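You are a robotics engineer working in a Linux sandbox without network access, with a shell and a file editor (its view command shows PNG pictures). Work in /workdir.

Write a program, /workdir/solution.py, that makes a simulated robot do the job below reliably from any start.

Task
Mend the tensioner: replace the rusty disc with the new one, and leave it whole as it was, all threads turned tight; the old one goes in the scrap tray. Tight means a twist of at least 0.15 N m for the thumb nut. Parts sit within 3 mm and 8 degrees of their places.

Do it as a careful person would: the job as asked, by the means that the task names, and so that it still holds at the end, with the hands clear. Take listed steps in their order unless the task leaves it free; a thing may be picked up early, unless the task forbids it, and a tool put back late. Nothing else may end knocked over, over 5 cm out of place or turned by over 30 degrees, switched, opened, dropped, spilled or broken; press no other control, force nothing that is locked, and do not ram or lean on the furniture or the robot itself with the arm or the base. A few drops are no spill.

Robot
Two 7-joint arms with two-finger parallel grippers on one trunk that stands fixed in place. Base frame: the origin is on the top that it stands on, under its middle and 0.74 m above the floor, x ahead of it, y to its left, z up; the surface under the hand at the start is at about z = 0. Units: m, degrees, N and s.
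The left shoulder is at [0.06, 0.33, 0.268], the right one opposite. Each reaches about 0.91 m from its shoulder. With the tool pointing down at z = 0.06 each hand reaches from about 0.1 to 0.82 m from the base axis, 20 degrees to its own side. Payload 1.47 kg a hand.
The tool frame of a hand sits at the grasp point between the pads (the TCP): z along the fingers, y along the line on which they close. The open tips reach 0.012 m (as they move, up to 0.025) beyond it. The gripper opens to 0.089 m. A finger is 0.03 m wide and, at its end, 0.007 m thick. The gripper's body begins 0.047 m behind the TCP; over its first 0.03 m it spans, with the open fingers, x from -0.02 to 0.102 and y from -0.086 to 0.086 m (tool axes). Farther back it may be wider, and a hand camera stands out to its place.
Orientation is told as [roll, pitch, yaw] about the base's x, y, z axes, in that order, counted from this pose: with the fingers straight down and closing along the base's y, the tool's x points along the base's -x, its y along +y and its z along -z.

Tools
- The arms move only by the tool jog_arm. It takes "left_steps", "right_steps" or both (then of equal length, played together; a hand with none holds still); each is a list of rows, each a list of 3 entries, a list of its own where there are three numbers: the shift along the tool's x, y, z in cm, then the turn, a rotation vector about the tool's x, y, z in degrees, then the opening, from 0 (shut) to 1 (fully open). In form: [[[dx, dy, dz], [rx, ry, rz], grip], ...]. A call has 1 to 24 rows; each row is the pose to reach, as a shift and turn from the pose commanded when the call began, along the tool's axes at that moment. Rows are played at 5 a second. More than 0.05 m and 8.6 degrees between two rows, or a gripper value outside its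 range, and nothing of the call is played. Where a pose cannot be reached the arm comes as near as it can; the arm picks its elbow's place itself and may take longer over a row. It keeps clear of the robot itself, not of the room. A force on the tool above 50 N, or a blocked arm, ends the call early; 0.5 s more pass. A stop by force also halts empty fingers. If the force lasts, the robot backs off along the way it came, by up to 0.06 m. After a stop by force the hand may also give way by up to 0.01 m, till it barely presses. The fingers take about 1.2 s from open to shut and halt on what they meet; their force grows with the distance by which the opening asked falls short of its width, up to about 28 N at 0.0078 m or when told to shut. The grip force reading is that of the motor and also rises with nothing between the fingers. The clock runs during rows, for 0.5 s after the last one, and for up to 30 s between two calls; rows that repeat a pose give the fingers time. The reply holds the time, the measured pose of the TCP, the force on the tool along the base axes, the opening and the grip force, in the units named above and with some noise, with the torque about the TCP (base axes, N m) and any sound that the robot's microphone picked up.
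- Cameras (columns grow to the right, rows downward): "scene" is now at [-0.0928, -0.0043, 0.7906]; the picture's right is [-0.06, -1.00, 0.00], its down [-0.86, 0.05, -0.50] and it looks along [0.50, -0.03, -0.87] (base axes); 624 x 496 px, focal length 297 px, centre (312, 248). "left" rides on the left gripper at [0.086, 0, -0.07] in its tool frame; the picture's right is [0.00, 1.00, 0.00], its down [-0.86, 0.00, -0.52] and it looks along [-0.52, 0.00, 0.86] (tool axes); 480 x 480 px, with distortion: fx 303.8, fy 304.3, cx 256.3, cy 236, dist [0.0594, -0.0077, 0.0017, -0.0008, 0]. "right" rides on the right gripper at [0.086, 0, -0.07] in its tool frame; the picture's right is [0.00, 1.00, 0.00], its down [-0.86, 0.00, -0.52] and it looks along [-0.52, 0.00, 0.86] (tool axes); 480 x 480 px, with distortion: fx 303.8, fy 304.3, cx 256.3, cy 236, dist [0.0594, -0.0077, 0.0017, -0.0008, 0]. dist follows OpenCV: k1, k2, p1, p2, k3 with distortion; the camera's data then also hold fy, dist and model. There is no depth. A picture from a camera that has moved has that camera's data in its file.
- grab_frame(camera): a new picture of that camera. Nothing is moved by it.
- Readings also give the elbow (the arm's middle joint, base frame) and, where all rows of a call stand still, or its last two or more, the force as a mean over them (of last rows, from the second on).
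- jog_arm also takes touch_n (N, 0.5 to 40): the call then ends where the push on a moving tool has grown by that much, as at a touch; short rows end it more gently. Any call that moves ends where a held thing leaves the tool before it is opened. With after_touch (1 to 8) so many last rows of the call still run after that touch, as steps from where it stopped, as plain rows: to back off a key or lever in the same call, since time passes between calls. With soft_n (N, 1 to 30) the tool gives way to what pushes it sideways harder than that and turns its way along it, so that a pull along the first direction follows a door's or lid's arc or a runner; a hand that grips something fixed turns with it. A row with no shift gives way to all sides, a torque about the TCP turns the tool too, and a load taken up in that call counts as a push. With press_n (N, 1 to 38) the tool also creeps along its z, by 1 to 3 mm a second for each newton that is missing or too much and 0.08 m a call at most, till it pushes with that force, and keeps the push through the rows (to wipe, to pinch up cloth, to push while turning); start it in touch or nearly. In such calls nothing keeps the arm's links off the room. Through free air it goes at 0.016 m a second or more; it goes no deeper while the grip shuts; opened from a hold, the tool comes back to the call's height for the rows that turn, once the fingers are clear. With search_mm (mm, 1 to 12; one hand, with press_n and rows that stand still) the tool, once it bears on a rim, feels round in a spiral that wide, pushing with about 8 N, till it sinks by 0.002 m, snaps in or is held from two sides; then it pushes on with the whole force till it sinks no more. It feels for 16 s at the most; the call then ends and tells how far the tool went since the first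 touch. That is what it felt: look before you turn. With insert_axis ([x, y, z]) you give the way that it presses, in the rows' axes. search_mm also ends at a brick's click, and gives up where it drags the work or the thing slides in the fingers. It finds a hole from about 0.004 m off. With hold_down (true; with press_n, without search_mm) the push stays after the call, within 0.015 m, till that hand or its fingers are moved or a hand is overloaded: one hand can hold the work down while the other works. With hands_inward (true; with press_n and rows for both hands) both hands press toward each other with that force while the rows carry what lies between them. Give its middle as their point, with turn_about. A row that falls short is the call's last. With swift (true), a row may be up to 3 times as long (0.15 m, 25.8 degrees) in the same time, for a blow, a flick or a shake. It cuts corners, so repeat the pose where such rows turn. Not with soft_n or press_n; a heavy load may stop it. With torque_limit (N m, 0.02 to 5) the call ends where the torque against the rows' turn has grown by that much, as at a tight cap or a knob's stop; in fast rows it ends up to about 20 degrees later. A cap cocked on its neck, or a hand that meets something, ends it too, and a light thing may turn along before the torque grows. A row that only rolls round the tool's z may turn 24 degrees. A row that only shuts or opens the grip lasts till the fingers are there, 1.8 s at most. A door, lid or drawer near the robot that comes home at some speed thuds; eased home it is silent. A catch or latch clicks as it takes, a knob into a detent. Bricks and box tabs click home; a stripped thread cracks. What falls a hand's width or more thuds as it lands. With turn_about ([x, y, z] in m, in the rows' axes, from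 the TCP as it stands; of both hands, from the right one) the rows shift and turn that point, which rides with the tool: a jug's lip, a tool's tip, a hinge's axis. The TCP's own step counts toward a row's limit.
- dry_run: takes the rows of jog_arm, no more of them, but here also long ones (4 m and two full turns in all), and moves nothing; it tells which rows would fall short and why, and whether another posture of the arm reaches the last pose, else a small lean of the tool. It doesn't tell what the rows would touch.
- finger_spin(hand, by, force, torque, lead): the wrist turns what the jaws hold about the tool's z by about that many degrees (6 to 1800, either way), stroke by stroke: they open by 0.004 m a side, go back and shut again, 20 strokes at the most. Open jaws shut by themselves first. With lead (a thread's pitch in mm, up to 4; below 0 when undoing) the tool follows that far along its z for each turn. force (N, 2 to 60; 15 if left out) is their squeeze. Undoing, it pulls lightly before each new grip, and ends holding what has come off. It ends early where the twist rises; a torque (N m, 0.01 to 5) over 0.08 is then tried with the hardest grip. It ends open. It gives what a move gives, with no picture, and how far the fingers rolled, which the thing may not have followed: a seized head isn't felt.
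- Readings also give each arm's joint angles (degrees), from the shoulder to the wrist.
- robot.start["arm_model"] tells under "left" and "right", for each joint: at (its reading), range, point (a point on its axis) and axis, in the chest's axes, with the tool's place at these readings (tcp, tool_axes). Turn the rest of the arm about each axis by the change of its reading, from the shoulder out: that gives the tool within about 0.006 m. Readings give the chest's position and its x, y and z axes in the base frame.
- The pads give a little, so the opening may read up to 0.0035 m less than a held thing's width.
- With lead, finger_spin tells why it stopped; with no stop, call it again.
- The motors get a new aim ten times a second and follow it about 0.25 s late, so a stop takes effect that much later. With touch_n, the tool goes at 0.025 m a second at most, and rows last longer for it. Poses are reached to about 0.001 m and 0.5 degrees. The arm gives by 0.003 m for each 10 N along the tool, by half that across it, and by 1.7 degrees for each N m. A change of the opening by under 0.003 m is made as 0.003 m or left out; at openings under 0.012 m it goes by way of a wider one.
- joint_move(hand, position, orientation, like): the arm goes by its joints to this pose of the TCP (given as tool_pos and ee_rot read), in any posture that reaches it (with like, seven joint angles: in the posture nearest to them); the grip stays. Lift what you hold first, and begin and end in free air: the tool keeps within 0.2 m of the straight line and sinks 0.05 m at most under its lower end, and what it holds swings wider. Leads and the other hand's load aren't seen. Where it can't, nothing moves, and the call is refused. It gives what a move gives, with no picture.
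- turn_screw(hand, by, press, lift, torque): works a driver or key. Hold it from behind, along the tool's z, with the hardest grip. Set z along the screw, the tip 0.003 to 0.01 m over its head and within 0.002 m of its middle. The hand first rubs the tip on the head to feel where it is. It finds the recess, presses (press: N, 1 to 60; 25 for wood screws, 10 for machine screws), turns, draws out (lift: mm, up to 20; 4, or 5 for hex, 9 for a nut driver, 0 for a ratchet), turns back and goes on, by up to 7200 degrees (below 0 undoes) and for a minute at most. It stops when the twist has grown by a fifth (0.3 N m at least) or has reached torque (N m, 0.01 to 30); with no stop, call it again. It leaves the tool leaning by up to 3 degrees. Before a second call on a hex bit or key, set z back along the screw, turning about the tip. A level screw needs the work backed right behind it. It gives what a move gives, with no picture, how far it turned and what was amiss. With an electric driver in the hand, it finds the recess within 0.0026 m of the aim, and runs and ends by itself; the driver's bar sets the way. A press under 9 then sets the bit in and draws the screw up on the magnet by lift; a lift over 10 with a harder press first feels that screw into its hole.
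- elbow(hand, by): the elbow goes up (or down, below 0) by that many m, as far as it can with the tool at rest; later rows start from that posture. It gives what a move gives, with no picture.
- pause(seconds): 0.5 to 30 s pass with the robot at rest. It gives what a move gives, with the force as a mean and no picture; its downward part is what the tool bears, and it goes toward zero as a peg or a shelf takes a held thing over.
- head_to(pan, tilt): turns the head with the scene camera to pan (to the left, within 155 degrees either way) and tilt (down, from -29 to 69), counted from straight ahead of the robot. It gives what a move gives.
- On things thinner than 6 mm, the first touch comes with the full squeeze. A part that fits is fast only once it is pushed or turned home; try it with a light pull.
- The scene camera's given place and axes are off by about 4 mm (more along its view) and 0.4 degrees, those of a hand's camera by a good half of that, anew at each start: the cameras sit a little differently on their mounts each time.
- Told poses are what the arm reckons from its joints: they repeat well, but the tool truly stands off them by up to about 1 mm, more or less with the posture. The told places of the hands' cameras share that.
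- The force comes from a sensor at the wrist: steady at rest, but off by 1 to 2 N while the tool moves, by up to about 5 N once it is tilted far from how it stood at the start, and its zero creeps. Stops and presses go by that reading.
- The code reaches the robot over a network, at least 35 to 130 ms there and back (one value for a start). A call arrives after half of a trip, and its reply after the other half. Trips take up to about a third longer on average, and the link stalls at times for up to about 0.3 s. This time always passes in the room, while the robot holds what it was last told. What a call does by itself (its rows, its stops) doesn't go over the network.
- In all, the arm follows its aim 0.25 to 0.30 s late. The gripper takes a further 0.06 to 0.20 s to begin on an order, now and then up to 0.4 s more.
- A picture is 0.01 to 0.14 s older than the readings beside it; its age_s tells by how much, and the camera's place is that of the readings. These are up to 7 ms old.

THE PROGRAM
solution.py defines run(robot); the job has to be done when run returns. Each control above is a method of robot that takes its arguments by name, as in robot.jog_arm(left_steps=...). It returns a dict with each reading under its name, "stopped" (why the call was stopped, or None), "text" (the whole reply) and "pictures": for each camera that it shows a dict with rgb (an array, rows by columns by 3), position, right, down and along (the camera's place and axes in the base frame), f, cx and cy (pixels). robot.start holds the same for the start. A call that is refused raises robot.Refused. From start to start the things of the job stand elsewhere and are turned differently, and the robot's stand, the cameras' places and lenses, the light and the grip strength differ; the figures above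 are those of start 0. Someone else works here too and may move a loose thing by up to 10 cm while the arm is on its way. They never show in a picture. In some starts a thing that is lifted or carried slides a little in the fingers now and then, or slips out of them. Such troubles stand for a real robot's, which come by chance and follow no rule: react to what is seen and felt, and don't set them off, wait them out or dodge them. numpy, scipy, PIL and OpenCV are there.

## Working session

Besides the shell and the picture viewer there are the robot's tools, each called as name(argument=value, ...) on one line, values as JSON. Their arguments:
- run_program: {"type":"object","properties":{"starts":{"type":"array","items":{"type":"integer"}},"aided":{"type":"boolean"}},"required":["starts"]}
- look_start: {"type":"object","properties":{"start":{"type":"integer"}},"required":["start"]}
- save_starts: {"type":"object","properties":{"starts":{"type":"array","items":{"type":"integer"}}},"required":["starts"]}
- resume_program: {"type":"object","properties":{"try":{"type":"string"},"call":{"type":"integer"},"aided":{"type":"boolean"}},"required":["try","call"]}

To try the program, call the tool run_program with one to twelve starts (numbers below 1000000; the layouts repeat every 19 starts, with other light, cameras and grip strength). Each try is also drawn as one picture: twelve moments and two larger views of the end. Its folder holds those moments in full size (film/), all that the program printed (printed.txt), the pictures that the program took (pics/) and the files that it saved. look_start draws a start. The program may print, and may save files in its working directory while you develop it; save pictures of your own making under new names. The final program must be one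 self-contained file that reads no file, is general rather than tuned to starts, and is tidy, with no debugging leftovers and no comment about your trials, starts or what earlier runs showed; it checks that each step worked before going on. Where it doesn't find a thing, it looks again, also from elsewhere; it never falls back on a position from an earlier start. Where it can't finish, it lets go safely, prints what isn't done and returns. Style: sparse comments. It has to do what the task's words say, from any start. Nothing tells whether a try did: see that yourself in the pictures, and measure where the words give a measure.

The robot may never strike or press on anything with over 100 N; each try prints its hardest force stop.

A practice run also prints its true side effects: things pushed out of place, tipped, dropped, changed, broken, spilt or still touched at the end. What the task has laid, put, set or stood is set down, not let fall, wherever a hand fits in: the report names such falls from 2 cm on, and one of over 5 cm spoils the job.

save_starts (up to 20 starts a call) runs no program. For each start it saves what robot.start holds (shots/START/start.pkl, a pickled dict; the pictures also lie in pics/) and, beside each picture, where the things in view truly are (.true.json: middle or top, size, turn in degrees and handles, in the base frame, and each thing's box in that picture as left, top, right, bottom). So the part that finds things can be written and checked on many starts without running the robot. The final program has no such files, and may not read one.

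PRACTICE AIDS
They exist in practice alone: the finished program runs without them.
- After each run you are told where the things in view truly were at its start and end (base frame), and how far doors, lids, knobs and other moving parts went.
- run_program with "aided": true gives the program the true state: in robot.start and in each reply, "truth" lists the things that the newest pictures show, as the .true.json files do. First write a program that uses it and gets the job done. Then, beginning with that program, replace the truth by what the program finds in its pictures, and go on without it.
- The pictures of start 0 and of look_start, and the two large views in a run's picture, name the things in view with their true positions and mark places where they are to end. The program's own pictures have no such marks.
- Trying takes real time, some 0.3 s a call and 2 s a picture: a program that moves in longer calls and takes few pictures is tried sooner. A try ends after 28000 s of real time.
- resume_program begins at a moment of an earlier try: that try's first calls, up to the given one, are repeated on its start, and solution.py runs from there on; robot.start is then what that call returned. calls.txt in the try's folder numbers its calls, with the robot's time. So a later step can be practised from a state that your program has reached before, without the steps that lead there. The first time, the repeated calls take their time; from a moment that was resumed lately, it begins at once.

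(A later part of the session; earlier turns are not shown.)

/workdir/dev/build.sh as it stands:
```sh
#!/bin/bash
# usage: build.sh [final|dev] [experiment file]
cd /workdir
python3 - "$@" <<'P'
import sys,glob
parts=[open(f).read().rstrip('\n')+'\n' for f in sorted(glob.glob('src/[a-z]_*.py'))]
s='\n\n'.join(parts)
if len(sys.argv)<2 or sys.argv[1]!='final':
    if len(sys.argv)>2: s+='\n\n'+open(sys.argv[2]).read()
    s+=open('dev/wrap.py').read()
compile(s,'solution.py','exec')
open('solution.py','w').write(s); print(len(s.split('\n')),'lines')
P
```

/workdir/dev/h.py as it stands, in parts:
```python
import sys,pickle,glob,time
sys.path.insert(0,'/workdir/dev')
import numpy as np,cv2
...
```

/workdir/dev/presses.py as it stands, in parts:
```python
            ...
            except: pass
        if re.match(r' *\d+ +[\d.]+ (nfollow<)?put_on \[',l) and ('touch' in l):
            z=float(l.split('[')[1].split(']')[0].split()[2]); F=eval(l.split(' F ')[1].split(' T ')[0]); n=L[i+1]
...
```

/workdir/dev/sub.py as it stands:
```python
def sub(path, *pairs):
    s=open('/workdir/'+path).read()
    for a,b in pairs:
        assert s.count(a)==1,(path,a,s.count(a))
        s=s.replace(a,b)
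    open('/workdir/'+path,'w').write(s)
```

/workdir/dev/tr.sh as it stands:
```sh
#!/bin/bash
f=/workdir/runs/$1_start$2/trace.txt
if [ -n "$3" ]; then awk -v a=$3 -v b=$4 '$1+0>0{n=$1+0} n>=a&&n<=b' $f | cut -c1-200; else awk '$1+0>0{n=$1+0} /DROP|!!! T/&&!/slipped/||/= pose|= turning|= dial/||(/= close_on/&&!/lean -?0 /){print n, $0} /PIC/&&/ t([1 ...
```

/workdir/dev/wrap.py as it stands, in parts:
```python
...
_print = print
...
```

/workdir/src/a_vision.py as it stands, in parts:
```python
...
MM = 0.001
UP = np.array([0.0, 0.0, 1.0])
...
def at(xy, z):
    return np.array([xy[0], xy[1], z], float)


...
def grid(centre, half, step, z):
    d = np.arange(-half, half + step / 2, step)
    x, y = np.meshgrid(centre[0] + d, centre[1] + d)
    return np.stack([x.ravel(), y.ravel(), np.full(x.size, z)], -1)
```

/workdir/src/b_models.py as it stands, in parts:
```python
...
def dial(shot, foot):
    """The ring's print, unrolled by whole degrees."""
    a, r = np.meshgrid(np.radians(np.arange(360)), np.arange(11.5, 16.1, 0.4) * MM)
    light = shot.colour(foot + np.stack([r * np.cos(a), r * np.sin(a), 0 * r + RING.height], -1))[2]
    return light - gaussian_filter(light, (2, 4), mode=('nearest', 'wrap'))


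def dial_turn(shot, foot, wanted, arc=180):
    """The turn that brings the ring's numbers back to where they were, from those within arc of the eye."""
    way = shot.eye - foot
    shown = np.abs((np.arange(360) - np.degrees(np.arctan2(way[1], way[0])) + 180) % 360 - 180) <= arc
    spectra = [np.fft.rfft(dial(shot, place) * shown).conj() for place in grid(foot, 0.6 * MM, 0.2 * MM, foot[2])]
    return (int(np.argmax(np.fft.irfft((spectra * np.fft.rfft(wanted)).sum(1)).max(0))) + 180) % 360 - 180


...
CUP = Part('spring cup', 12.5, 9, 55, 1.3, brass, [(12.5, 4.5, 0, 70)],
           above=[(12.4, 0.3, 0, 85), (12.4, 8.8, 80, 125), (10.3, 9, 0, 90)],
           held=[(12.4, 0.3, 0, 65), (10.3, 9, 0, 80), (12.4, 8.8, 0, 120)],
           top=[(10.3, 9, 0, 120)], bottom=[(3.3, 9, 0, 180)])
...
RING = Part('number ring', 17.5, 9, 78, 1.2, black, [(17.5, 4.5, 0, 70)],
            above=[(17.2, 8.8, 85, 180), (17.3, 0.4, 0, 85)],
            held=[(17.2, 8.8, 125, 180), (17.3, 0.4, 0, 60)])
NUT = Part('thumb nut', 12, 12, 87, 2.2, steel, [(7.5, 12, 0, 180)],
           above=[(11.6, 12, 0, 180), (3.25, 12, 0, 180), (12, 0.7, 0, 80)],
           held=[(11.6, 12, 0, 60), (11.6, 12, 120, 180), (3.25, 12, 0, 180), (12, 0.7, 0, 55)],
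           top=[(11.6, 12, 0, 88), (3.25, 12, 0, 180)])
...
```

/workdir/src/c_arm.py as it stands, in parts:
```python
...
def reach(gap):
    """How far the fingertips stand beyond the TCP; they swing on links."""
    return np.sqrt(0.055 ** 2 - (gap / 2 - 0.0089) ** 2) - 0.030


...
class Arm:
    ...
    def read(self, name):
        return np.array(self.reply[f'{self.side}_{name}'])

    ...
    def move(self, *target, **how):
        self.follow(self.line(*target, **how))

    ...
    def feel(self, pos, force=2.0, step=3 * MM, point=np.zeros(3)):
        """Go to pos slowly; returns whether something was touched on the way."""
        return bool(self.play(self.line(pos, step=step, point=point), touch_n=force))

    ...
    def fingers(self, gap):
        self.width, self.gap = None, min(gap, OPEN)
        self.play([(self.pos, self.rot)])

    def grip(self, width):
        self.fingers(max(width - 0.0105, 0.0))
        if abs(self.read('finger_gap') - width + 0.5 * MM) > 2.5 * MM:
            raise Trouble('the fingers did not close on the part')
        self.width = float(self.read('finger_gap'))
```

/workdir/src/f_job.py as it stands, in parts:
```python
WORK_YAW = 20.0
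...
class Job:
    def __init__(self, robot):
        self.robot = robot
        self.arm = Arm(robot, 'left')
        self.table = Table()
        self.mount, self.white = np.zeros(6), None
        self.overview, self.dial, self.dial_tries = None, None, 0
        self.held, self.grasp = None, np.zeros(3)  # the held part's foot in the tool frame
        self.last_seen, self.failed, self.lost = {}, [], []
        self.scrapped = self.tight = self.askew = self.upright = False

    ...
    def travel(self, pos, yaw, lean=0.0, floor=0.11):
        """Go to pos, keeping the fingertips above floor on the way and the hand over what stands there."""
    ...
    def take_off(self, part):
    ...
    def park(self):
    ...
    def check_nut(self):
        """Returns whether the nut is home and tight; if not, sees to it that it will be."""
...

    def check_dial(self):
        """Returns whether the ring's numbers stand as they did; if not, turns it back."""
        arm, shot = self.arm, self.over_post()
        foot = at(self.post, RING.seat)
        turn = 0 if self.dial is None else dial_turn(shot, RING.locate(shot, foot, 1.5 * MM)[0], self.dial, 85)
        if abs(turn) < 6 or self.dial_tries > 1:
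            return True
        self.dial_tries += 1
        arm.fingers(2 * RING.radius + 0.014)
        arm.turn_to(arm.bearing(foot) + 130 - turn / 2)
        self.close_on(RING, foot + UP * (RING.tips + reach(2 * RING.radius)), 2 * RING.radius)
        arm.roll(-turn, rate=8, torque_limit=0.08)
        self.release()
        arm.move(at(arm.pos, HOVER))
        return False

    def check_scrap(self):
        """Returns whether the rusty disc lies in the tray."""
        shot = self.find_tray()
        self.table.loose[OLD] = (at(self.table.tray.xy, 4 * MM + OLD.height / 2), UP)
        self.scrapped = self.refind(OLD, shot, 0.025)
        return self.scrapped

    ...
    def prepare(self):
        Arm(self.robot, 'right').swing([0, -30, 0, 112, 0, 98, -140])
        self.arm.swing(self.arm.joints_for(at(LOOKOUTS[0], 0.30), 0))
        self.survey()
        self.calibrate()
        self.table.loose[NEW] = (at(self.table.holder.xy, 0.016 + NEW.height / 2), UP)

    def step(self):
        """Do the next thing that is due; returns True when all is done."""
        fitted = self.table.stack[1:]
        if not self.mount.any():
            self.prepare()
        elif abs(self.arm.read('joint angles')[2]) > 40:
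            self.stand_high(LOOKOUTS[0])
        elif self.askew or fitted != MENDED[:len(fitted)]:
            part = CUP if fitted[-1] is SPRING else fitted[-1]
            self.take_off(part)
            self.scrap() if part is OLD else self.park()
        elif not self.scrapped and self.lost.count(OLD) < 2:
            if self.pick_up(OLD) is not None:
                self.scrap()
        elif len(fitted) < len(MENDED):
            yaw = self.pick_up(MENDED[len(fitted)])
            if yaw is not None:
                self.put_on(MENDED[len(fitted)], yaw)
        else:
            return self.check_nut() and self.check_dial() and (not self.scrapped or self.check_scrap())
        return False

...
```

```bash
cd /workdir && f() { sed 's/nfollow<//; s/<experiment//; s/q3.* q7 [-0-9]*//' | cut -c1-170; }; for s in 63 72; do echo == $s; grep "check_dial\|dial_turn\|OFFSET\|number ring \[" runs/021_start$s/trace.txt | tail -22 | f; done; grep -B2 -A3 "50 N\|above 50\|force on" runs/021_start72/trace.txt | f | head -20
```

```text
== 63
169 PIC over_post<on_post number ring [303  65  83] y-87 t0
231 PIC over_post<check_dial 
      = dial_turn () -32
232 405.2 fingers<check_dial [303.6  64.5 134.8] [0.0, 0.3, 20.1] F [-0.6, 0.4, 0.1] T -0.01 g 0.0488   e[ 0.  -0.3 -0.2]
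233 406.7 roll<turn_to<check_dial [303.6  64.8 135.3] [0.1, 0.2, 98.8] F [-0.6, 0.5, -0.2] T 0.0 g 0.0488   e[0.  0.  0.3]
      = close_on number ring [303.7  64.6 103.5] yaw 98 lean 0 w 35
234 408.9 feel<close_on<check_dial [303.7  64.3 103.5] [0.1, 0.2, 98.7] F [-0.8, -0.1, 0.5] T -0.01 g 0.0488   e[-0.  -0.3 -0. ]
236 411.2 roll<check_dial [302.8  64.1 103.4] [0.2, 0.2, 97.7] F [-1.1, 0.1, -0.1] T -0.12 g 0.0352  stopped in row 2: the torque grew by the amount asked; =meas
237 412.4 fingers<release<check_dial [302.8  64.1 103.4] [0.2, 0.2, 98.2] F [-0.2, 0.2, 0.4] T -0.01 g 0.0472   e[0. 0. 0.]
238 413.6 check_dial [303.   64.4 135.4] [0.2, 0.2, 98.2] F [-0.6, 0.2, -0.3] T -0.02 g 0.0472   e[0.2 0.3 0.4]
241 PIC over_post<check_dial 
      = dial_turn () -32
242 418.2 fingers<check_dial [304.1  65.  135. ] [0.2, 0.2, 20.3] F [-0.7, -0.3, -0.1] T -0.02 g 0.0472   e[0.4 0.4 0. ]
243 420.0 roll<turn_to<check_dial [304.2  65.  135.4] [0.3, 0.1, 98.9] F [-0.3, -0.2, 0.2] T -0.02 g 0.0472   e[0.5 0.4 0.4]
      = close_on number ring [303.7  64.6 103.5] yaw 98 lean 0 w 35
244 422.2 feel<close_on<check_dial [303.9  64.7 103.2] [0.3, 0.1, 98.9] F [-0.6, -0.2, 0.2] T -0.01 g 0.0472   e[ 0.2  0.1 -0.3]
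246 424.4 roll<check_dial [303.   64.5 103.4] [0.4, 0.1, 98.1] F [-0.9, 0.2, 0.5] T -0.13 g 0.0352  stopped in row 2: the torque grew by the amount asked; =meas
247 425.6 fingers<release<check_dial [303.   64.5 103.4] [0.4, 0.1, 98.6] F [-0.8, -0.3, 0.5] T -0.01 g 0.0472   e[0. 0. 0.]
248 426.8 check_dial [303.1  64.6 135. ] [0.1, 0.2, 98.6] F [-0.2, -0.2, 0.3] T -0.01 g 0.0472   e[0.1 0.1 0. ]
251 431.5 travel<over_post<check_dial [303.8  64.8 134.8] [0.0, 0.2, 20.3] F [-0.8, -0.1, 0.3] T -0.02 g 0.0472   e[ 0.1 -0.1 -0.2]
252 PIC over_post<check_dial 
      = dial_turn () -31
== 72
173 PIC over_post<on_post number ring [313 126  83] y-87 t0
237 422.6 travel<over_post<check_dial [314.  126.  134.8] [0.0, 0.0, 20.2] F [-0.6, 0.1, -0.1] T -0.02 g 0.0399   e[-0.3  0.5 -0.2]
238 PIC over_post<check_dial 
      = dial_turn () -31
239 423.8 fingers<check_dial [313.8 125.  134.7] [0.0, -0.1, 20.2] F [0.1, 0.2, 0.0] T -0.02 g 0.0487   e[-0.5 -0.5 -0.3]
240 425.2 roll<turn_to<check_dial [314.4 125.7 135.1] [0.2, -0.1, 107.2] F [-0.2, 0.1, 0.0] T -0.01 g 0.0487   e[0.1 0.2 0.1]
      = close_on number ring [313.2 126.  103.5] yaw 106 lean 0 w 35
241 427.4 feel<close_on<check_dial [313.3 125.6 103.7] [0.1, -0.1, 107.0] F [-0.2, 0.2, 0.0] T -0.01 g 0.0487   e[ 0.1 -0.4  0.2]
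243 429.6 roll<check_dial [313.6 125.6 103.6] [0.1, -0.1, 106.3] F [0.4, -0.1, 0.1] T -0.16 g 0.0344  stopped in row 2: the torque grew by the amount asked; =meas
244 430.8 fingers<release<check_dial [313.6 125.6 103.5] [0.1, -0.1, 106.9] F [-0.3, 0.1, 0.2] T -0.01 g 0.0464   e[ 0.   0.  -0.1]
245 432.0 check_dial [313.1 125.9 135.3] [0.0, -0.1, 106.9] F [-0.2, 0.0, -0.1] T -0.01 g 0.0464   e[-0.5  0.3  0.3]
248 PIC over_post<check_dial 
      = dial_turn () -24
249 437.4 fingers<check_dial [313.5 126.5 135.4] [-0.1, -0.1, 20.4] F [-0.3, 0.0, 0.0] T 0.0 g 0.0496   e[0.3 0.5 0.4]
250 438.8 roll<turn_to<check_dial [313.3 125.7 134.8] [0.1, -0.2, 103.6] F [-0.2, -0.1, 0.3] T -0.01 g 0.0496   e[ 0.1 -0.3 -0.2]
      = close_on number ring [313.2 126.2 103.5] yaw 103 lean 0 w 35
251 441.0 feel<close_on<check_dial [313.1 126.2 103.8] [0.1, -0.2, 103.4] F [0.0, 0.0, 0.5] T -0.01 g 0.0496   e[-0.1  0.   0.3]
253 443.2 roll<check_dial [313.3 126.3 103.8] [0.0, -0.2, 103.4] F [0.3, -0.1, 0.3] T -0.14 g 0.0344  stopped in row 2: the torque grew by the amount asked; =meas
254 444.4 fingers<release<check_dial [313.3 126.2 103.8] [0.0, -0.2, 103.9] F [-0.4, 0.1, 0.2] T -0.01 g 0.0464   e[ 0.  -0.1  0. ]
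255 445.6 check_dial [313.1 125.9 135.1] [0.0, -0.2, 103.9] F [-0.4, 0.0, -0.2] T -0.02 g 0.0464   e[-0.2 -0.4  0.1]
258 PIC over_post<check_dial 
      = dial_turn () -22
101 PIC park spring cup [210 100  54] y-112 t0; tension spring [210 100  63] y-112 t0
102 183.0 feel<lower<set_down [210.5  99.9  32.7] [0.0, -0.2, 20.0] F [0.0, -0.3, -0.1] T 0.0 g 0.0244   e[ 0.3 -0.2  0. ]
103 185.2 feel<lower<set_down [210.6  99.9  25.8] [0.1, -0.1, 20.0] F [0.3, -0.1, 0.7] T 0.01 g 0.0244  stopped in row 9: the force on the tool passed its limit at 50 N (
104 186.4 fingers<release<set_down [210.5  99.9  25.7] [0.1, -0.2, 20.0] F [0.0, 0.0, -0.1] T 0.01 g 0.0363   e[-0.1  0.  -0.1]
105 187.7 set_down<park [210.2 100.6  60.2] [0.1, -0.2, 20.0] F [0.2, 0.0, 0.1] T 0.0 g 0.0363   e[-0.4  0.7  0.2]
106 PIC set_down<park spring cup [210  99   5] y-112 t0; tension spring [210  99  13] y-112 t0
```

```bash
cd /workdir && grep -h "passed its limit" runs/0*/trace.txt | cut -c1-330; f() { sed 's/nfollow<//; s/<experiment//; s/q3.* q7 [-0-9]*//' | cut -c1-170; }; bash dev/tr.sh 021 72 92 100 | f; echo; bash dev/tr.sh 021 67 176 200 | f
```

```text
 94 153.3 feel<set_down<park [207.9  33.4  26.5] [0.0, 0.1, 20.1] F [-0.2, 0.0, 0.5] T 0.0 g 0.0248 q3 24 q7 -96 stops so far: 1, the hardest at 50 N | stopped in row 9: the force on the tool passed its limit at 50 N (the readings are from after the stop); =meas
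  1   2.4 nfollow<travel<look_from [359.7  53.4 288.1] [-2.6, 3.2, 6.9] F [1.2, 3.2, -1.1] T 0.18 g 0.0888 q3 -36 q7 -124 stopped in row 9 (right hand): the force on the tool passed its limit at 60 N (the readings are from after the stop) (hand on the other arm); =meas
!!! T: Trouble stopped in row 9 (right hand): the force on the tool passed its limit at 60 N (the readings are from after the stop) (hand on the other arm); the commanded pose is now the measured one
103 185.2 feel<lower<set_down [210.6  99.9  25.8] [0.1, -0.1, 20.0] F [0.3, -0.1, 0.7] T 0.01 g 0.0244 q3 22 q7 -109 stopped in row 9: the force on the tool passed its limit at 50 N (the readings are from after the stop); =meas
 92 166.0 set_down<park [416.9  89.9  60.1] [0.0, -0.1, 20.0] F [0.2, -0.2, -0.2] T 0.01 g 0.0468   e[-0.6  0.1  0.1]
 93 PIC set_down<park number ring [418  90   5] y-112 t0
      = locate (number ring) ([417.5  90.3   0. ], 0.8608)
 94 167.3 fingers<take_off [416.9  89.9  60. ] [0.0, -0.1, 20.0] F [0.0, -0.2, 0.1] T 0.01 g 0.0389   e[-0.6  0.1  0. ]
 95 169.8 travel<over_post<on_post [313.4 126.4 135.1] [0.0, -0.2, 20.0] F [0.3, -0.3, 0.2] T 0.0 g 0.0389   e[0.3 0.1 0.1]
 96 PIC over_post<on_post 
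      = find_post () ([313.5 126. ], 0.9326)
      = on_post (spring cup) (0.0534, .)
      = close_on spring cup [313.3 126.1  81.2] yaw 19 lean 0 w 25
 97 173.2 feel<close_on<take [313.5 126.   80.8] [0.0, -0.1, 20.0] F [0.2, 0.0, 0.0] T 0.01 g 0.0389   e[ 0.2 -0.1 -0.4]
 98 174.7 fingers<grip<close_on [313.5 126.   80.7] [0.0, -0.1, 20.0] F [0.0, -0.3, 0.2] T 0.01 g 0.0244   e[ 0.2 -0.1 -0.5]
 99 177.3 feel<take_off [313.5 126.6 129.5] [0.1, -0.1, 20.0] F [0.2, 0.1, -0.3] T 0.0 g 0.0244   e[ 0.   0.4 -0.2]
100 180.5 travel<park [210.3 100.5  75.3] [0.0, -0.2, 20.0] F [0.3, -0.2, -0.1] T 0.0 g 0.0244   e[ 0.1  0.4 -0.4]

176 292.6 fingers<grip<close_on [216.2  18.   27.2] [-0.1, 0.0, 20.2] F [0.6, -0.2, 0.1] T -0.01 g 0.0224   e[-0.5  0.1  0.1]
177 PIC pick_up 
      = locate (thumb nut) ([216.3  17.9  -0. ], 0.8421)
      = in_hand () ([-0.  -0.1 27.2], 0.8421)
178 294.1 lift<pick_up [216.2  17.7  47.6] [-0.1, 0.0, 20.1] F [0.5, -0.3, -0.4] T 0.0 g 0.0224   e[-0.5 -0.2  0.5]
179 297.6 travel<put_on [298.7  52.5 134.8] [-0.1, 0.0, 20.2] F [0.3, -0.5, -0.5] T 0.0 g 0.0224   e[-0.1 -0.6 -0.2]
180 PIC over_post<put_on thumb nut [298  53 114] y-47 t0
      = find_post () ([298.6  53.2], 0.9466)
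      = locate (thumb nut) ([298.7  53.  107.6], 0.7313)
      = in_hand () ([-0.2  0.5 27.2], 0.7313)
181 300.5 roll<turn_to<put_on [298.6  53.1 135.5] [0.1, -0.2, -99.5] F [0.4, -0.4, -0.3] T -0.01 g 0.0224   e[-0.2 -0.   0.5]
182 301.5 put_on [297.7  53.  126.7] [0.1, -0.2, -99.5] F [0.5, -0.2, -0.2] T 0.0 g 0.0224   e[-0.6 -0.4  0.5]
183 302.7 slide_on<put_on [298.   53.5 124.8] [0.1, -0.2, -99.5] F [0.6, -1.2, 0.2] T 0.0 g 0.0224  stopped in row 3: touch; =line
184 303.9 slide_on<put_on [298.3  53.2 123.9] [0.1, -0.2, -99.4] F [0.2, -0.9, -0.1] T 0.0 g 0.0224  stopped in row 3: touch; =line
185 310.3 press<slide_on<put_on [297.8  52.2 122.4] [0.0, 0.3, -99.1] F [0.7, 0.2, 0.7] T 0.0 g 0.0224  went: [-0.0007, -0.0006, -0.0001] | stopped in row 4: sank; =meas
186 311.5 put_on [297.8  52.3 135.2] [0.0, 0.3, -99.1] F [0.4, -0.5, -0.4] T 0.01 g 0.0224   e[0.  0.1 0.2]
!!! T: Trouble the thumb nut does not go on the post
187 316.4 travel<park<regroup [253.1  33.5 119.5] [0.1, 0.1, 130.3] F [0.5, -0.5, -0.5] T 0.0 g 0.0224   e[-0.3  0.1 -0.4]
188 320.6 travel<park<regroup [216.2  17.4  77.1] [0.0, -0.2, 20.3] F [0.3, -0.4, -0.5] T 0.0 g 0.0224   e[ 0.2 -0.1 -0.1]
189 PIC park<regroup thumb nut [216  18  53] y-47 t0
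190 323.1 feel<lower<set_down [216.1  17.6  33.9] [0.1, -0.1, 19.9] F [0.5, -0.6, -0.4] T 0.01 g 0.0224   e[ 0.1  0.1 -0.3]
191 325.0 feel<lower<set_down [216.3  17.6  29.6] [0.1, -0.2, 19.9] F [0.6, -0.6, 0.1] T -0.01 g 0.0224  stopped in row 6: touch; =line
192 326.2 fingers<release<set_down [216.3  17.6  29.6] [0.1, -0.2, 19.9] F [0.5, -0.5, -0.1] T -0.01 g 0.034   e[0.3 0.1 0. ]
193 327.4 set_down<park<regroup [216.   17.5  60.3] [0.1, -0.2, 19.9] F [0.4, -0.5, -0.4] T -0.02 g 0.034   e[-0.   0.   0.3]
194 PIC set_down<park thumb nut [216  18   6] y-48 t0
      = locate (thumb nut) ([217.3  17.9   0. ], 0.7703)
195 328.6 fingers<approach<pick_up [216.1  17.4  60.4] [0.1, -0.2, 19.9] F [0.4, -0.6, -0.4] T -0.01 g 0.0381   e[ 0.1 -0.1  0.4]
196 329.7 travel<approach<pick_up [217.2  18.2  57.9] [0.1, -0.2, 19.9] F [0.4, -0.6, -0.2] T 0.0 g 0.0381   e[-0.1  0.3 -0.1]
197 PIC approach<pick_up 
      = locate (thumb nut) ([217.1  17.9   0. ], 0.7643)
198 330.8 pick_up [217.1  18.1  58. ] [0.1, -0.2, 19.9] F [0.4, -0.5, -0.2] T 0.0 g 0.0381   e[0.  0.2 0. ]
      = close_on thumb nut [217.1  17.9  27.1] yaw 20 lean 0 w 24
199 333.1 feel<close_on<take [217.   17.8  27. ] [0.1, -0.2, 19.9] F [0.5, -0.5, 0.0] T 0.0 g 0.0381   e[-0.1 -0.1 -0.1]
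200 334.5 fingers<grip<close_on [217.1  17.7  27. ] [0.1, -0.2, 19.9] F [0.4, -0.6, 0.1] T 0.0 g 0.0224   e[ 0.  -0.2 -0.1]
```

```bash
cd /workdir && cat > /tmp/e7.py <<'E'
import sys; sys.path.insert(0,'/workdir/dev')
from sub import sub
s=open('/workdir/src/f_job.py').read()
a=s.index("    def check_dial"); b=s.index("    def check_scrap")
open('/workdir/src/f_job.py','w').write(s[:a]+s[b:])
sub('src/f_job.py',("self.overview, self.dial, self.dial_tries = None, None, 0\n","self.overview, self.dial = None, None\n"),
("self.check_nut() and self.check_dial() and","self.check_nut() and"))
sub('src/b_models.py',
('''def dial_turn(shot, foot, wanted, arc=180):
    """The turn that brings the ring's numbers back to where they were, from those within arc of the eye."""
    way = shot.eye - foot
    shown = np.abs((np.arange(360) - np.degrees(np.arctan2(way[1], way[0])) + 180) % 360 - 180) <= arc
    spectra = [np.fft.rfft(dial(shot, place) * shown).conj() for place in grid(foot, 0.6 * MM, 0.2 * MM, foot[2])]
''','''def dial_turn(shot, foot, wanted):
    """The turn that brings the ring's numbers back to where they were."""
    spectra = [np.fft.rfft(dial(shot, place)).conj() for place in grid(foot, 0.6 * MM, 0.2 * MM, foot[2])]
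'''),
("    return (int(np.argmax(np.fft.irfft((spectra * np.fft.rfft(wanted)).sum(1)).max(0))) + 180) % 360 - 180\n","    return int(np.argmax(np.fft.irfft((spectra * np.fft.rfft(wanted)).sum(1)).max(0)))\n"))
E
python3 /tmp/e7.py; cat > dev/x_spike.py <<'E'
def experiment(robot):
    import re
    job = Job(robot); arm = job.arm
    job.prepare()
    for p in (NUT, RING, CUP):
        job.take_off(p); job.park()
    foot = job.table.loose[CUP][0] - UP * CUP.height / 2
    rng = np.random.default_rng(1)
    job.travel(at(foot, 0.05), WORK_YAW)
    for tips, step in ((0.7, 1.2), (2.5, 1.2), (0.7, 5), (2.5, 5)):
        out = []
        for i in range(26):
            arm.move(at(foot, tips * MM + reach(0.025)))
            arm.grip(0.025)
            z = arm.pos[2]
            arm.move(at(foot, z + rng.uniform(5, 9) * MM))
            arm.feel(at(foot, z - 5 * MM), step=step * MM)
            m = re.search(r'limit at (\d+)', arm.reply['text'])
            if m: out.append(m.group(1))
            arm.fingers(0.036)
        _print(tips, step, out)
E
bash dev/build.sh dev dev/x_spike.py
```

```text
1545 lines
```

run_program(starts=[72,63], aided=true)

```text
start 72: the program ran to its end; ended at 852 s after 627 calls; force stops 2, the hardest at 50 N; side effects: none; picture: runs/022_start72/film.png
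truly, at the start (base frame, m): tensioner block middle [0.313, 0.125, 0.048], turned -112.0 degrees; new disc middle [0.415, -0.009, 0.019], turned -61.0 degrees; spring cup middle [0.313, 0.125, 0.059], turned -112.0 degrees; tension spring middle [0.313, 0.125, 0.068], turned -112.0 degrees; number ring middle [0.313, 0.125, 0.082], turned -112.0 degrees; thumb nut middle [0.313, 0.125, 0.093], turned -112.0 degrees; rusty disc middle [0.313, 0.125, 0.053], turned -112.0 degrees; scrap tray top [0.298, -0.033, 0.004], turned -90.0 degrees; spare disc holder middle [0.415, -0.009, 0.013], turned -61.0 degrees; scrap tray middle [0.298, -0.033, 0.009], turned -90.0 degrees; short frame clamp middle [0.438, 0.412, 0.007], turned -102.0 degrees; tensioner leaflet middle [0.599, 0.143, 0.133], turned -88.0 degrees; long frame clamp middle [0.298, 0.412, 0.007], turned -2.0 degrees; parts board middle [0.358, 0.257, 0.013], turned 0.0 degrees; patchwork strip middle [0.453, 0.587, 0.027], turned -90.0 degrees; border frame middle [0.313, 0.587, 0.018], turned -90.0 degrees
truly, at the end (base frame, m): tensioner block middle [0.313, 0.125, 0.048], turned -112.0 degrees; new disc middle [0.415, -0.009, 0.019], turned -61.0 degrees; spring cup middle [0.419, 0.095, 0.005], turned -115.0 degrees; tension spring middle [0.419, 0.093, 0.013], turned -106.0 degrees; number ring middle [0.21, 0.1, 0.005], turned -112.0 degrees; thumb nut middle [0.23, 0.157, 0.006], turned -92.0 degrees; rusty disc middle [0.313, 0.126, 0.053], turned -112.0 degrees; scrap tray top [0.298, -0.033, 0.004], turned -90.0 degrees; spare disc holder middle [0.415, -0.009, 0.013], turned -61.0 degrees; parts board middle [0.358, 0.257, 0.013], turned 0.0 degrees; scrap tray middle [0.298, -0.033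, 0.009], turned -90.0 degrees; tensioner leaflet middle [0.599, 0.143, 0.133], turned -88.0 degrees; short frame clamp middle [0.438, 0.412, 0.007], turned -102.0 degrees; long frame clamp middle [0.298, 0.412, 0.007], turned -2.0 degrees
0.7 1.2 []
2.5 1.2 []
0.7 5 ['50', '50']
2.5 5 []
END 852.1 False tight False scrapped False

start 63: the program ran to its end; ended at 840 s after 627 calls; force stops 3, the hardest at 50 N; side effects: none; picture: runs/022_start63/film.png
truly, at the start (base frame, m): tensioner block middle [0.303, 0.065, 0.048], turned -112.0 degrees; new disc middle [0.365, -0.103, 0.019], turned -127.0 degrees; spring cup middle [0.303, 0.065, 0.059], turned -112.0 degrees; number ring middle [0.303, 0.065, 0.082], turned -112.0 degrees; thumb nut middle [0.303, 0.065, 0.093], turned -112.0 degrees; rusty disc middle [0.303, 0.065, 0.053], turned -112.0 degrees; scrap tray top [0.248, -0.083, 0.004], turned -90.0 degrees; tensioner leaflet middle [0.569, -0.027, 0.133], turned -92.0 degrees; spare disc holder middle [0.365, -0.103, 0.013], turned -127.0 degrees; scrap tray middle [0.248, -0.083, 0.009], turned -90.0 degrees; short frame clamp middle [0.388, 0.362, 0.007], turned -102.0 degrees; parts board middle [0.308, 0.207, 0.013], turned 0.0 degrees; long frame clamp middle [0.248, 0.362, 0.007], turned -2.0 degrees; patchwork strip middle [0.403, 0.537, 0.027], turned -90.0 degrees; border frame middle [0.263, 0.537, 0.018], turned -90.0 degrees
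truly, at the end (base frame, m): tensioner block middle [0.303, 0.065, 0.048], turned -112.0 degrees; new disc middle [0.365, -0.103, 0.019], turned -127.0 degrees; spring cup middle [0.4, 0.009, 0.005], turned -115.0 degrees; tension spring middle [0.402, 0.008, 0.013], turned -150.0 degrees; number ring middle [0.204, 0.055, 0.005], turned -112.0 degrees; thumb nut middle [0.226, 0.109, 0.006], turned -92.0 degrees; rusty disc middle [0.303, 0.064, 0.053], turned -112.0 degrees; scrap tray top [0.248, -0.083, 0.004], turned -90.0 degrees; spare disc holder middle [0.365, -0.103, 0.013], turned -127.0 degrees; scrap tray middle [0.248, -0.083, 0.009], turned -90.0 degrees; tensioner leaflet middle [0.569, -0.027, 0.133], turned -92.0 degrees; parts board middle [0.308, 0.207, 0.013], turned 0.0 degrees; short frame clamp middle [0.388, 0.362, 0.007], turned -102.0 degrees; long frame clamp middle [0.248, 0.362, 0.007], turned -2.0 degrees
0.7 1.2 []
2.5 1.2 []
0.7 5 ['50', '50', '50']
2.5 5 []
END 839.5 False tight False scrapped False
```

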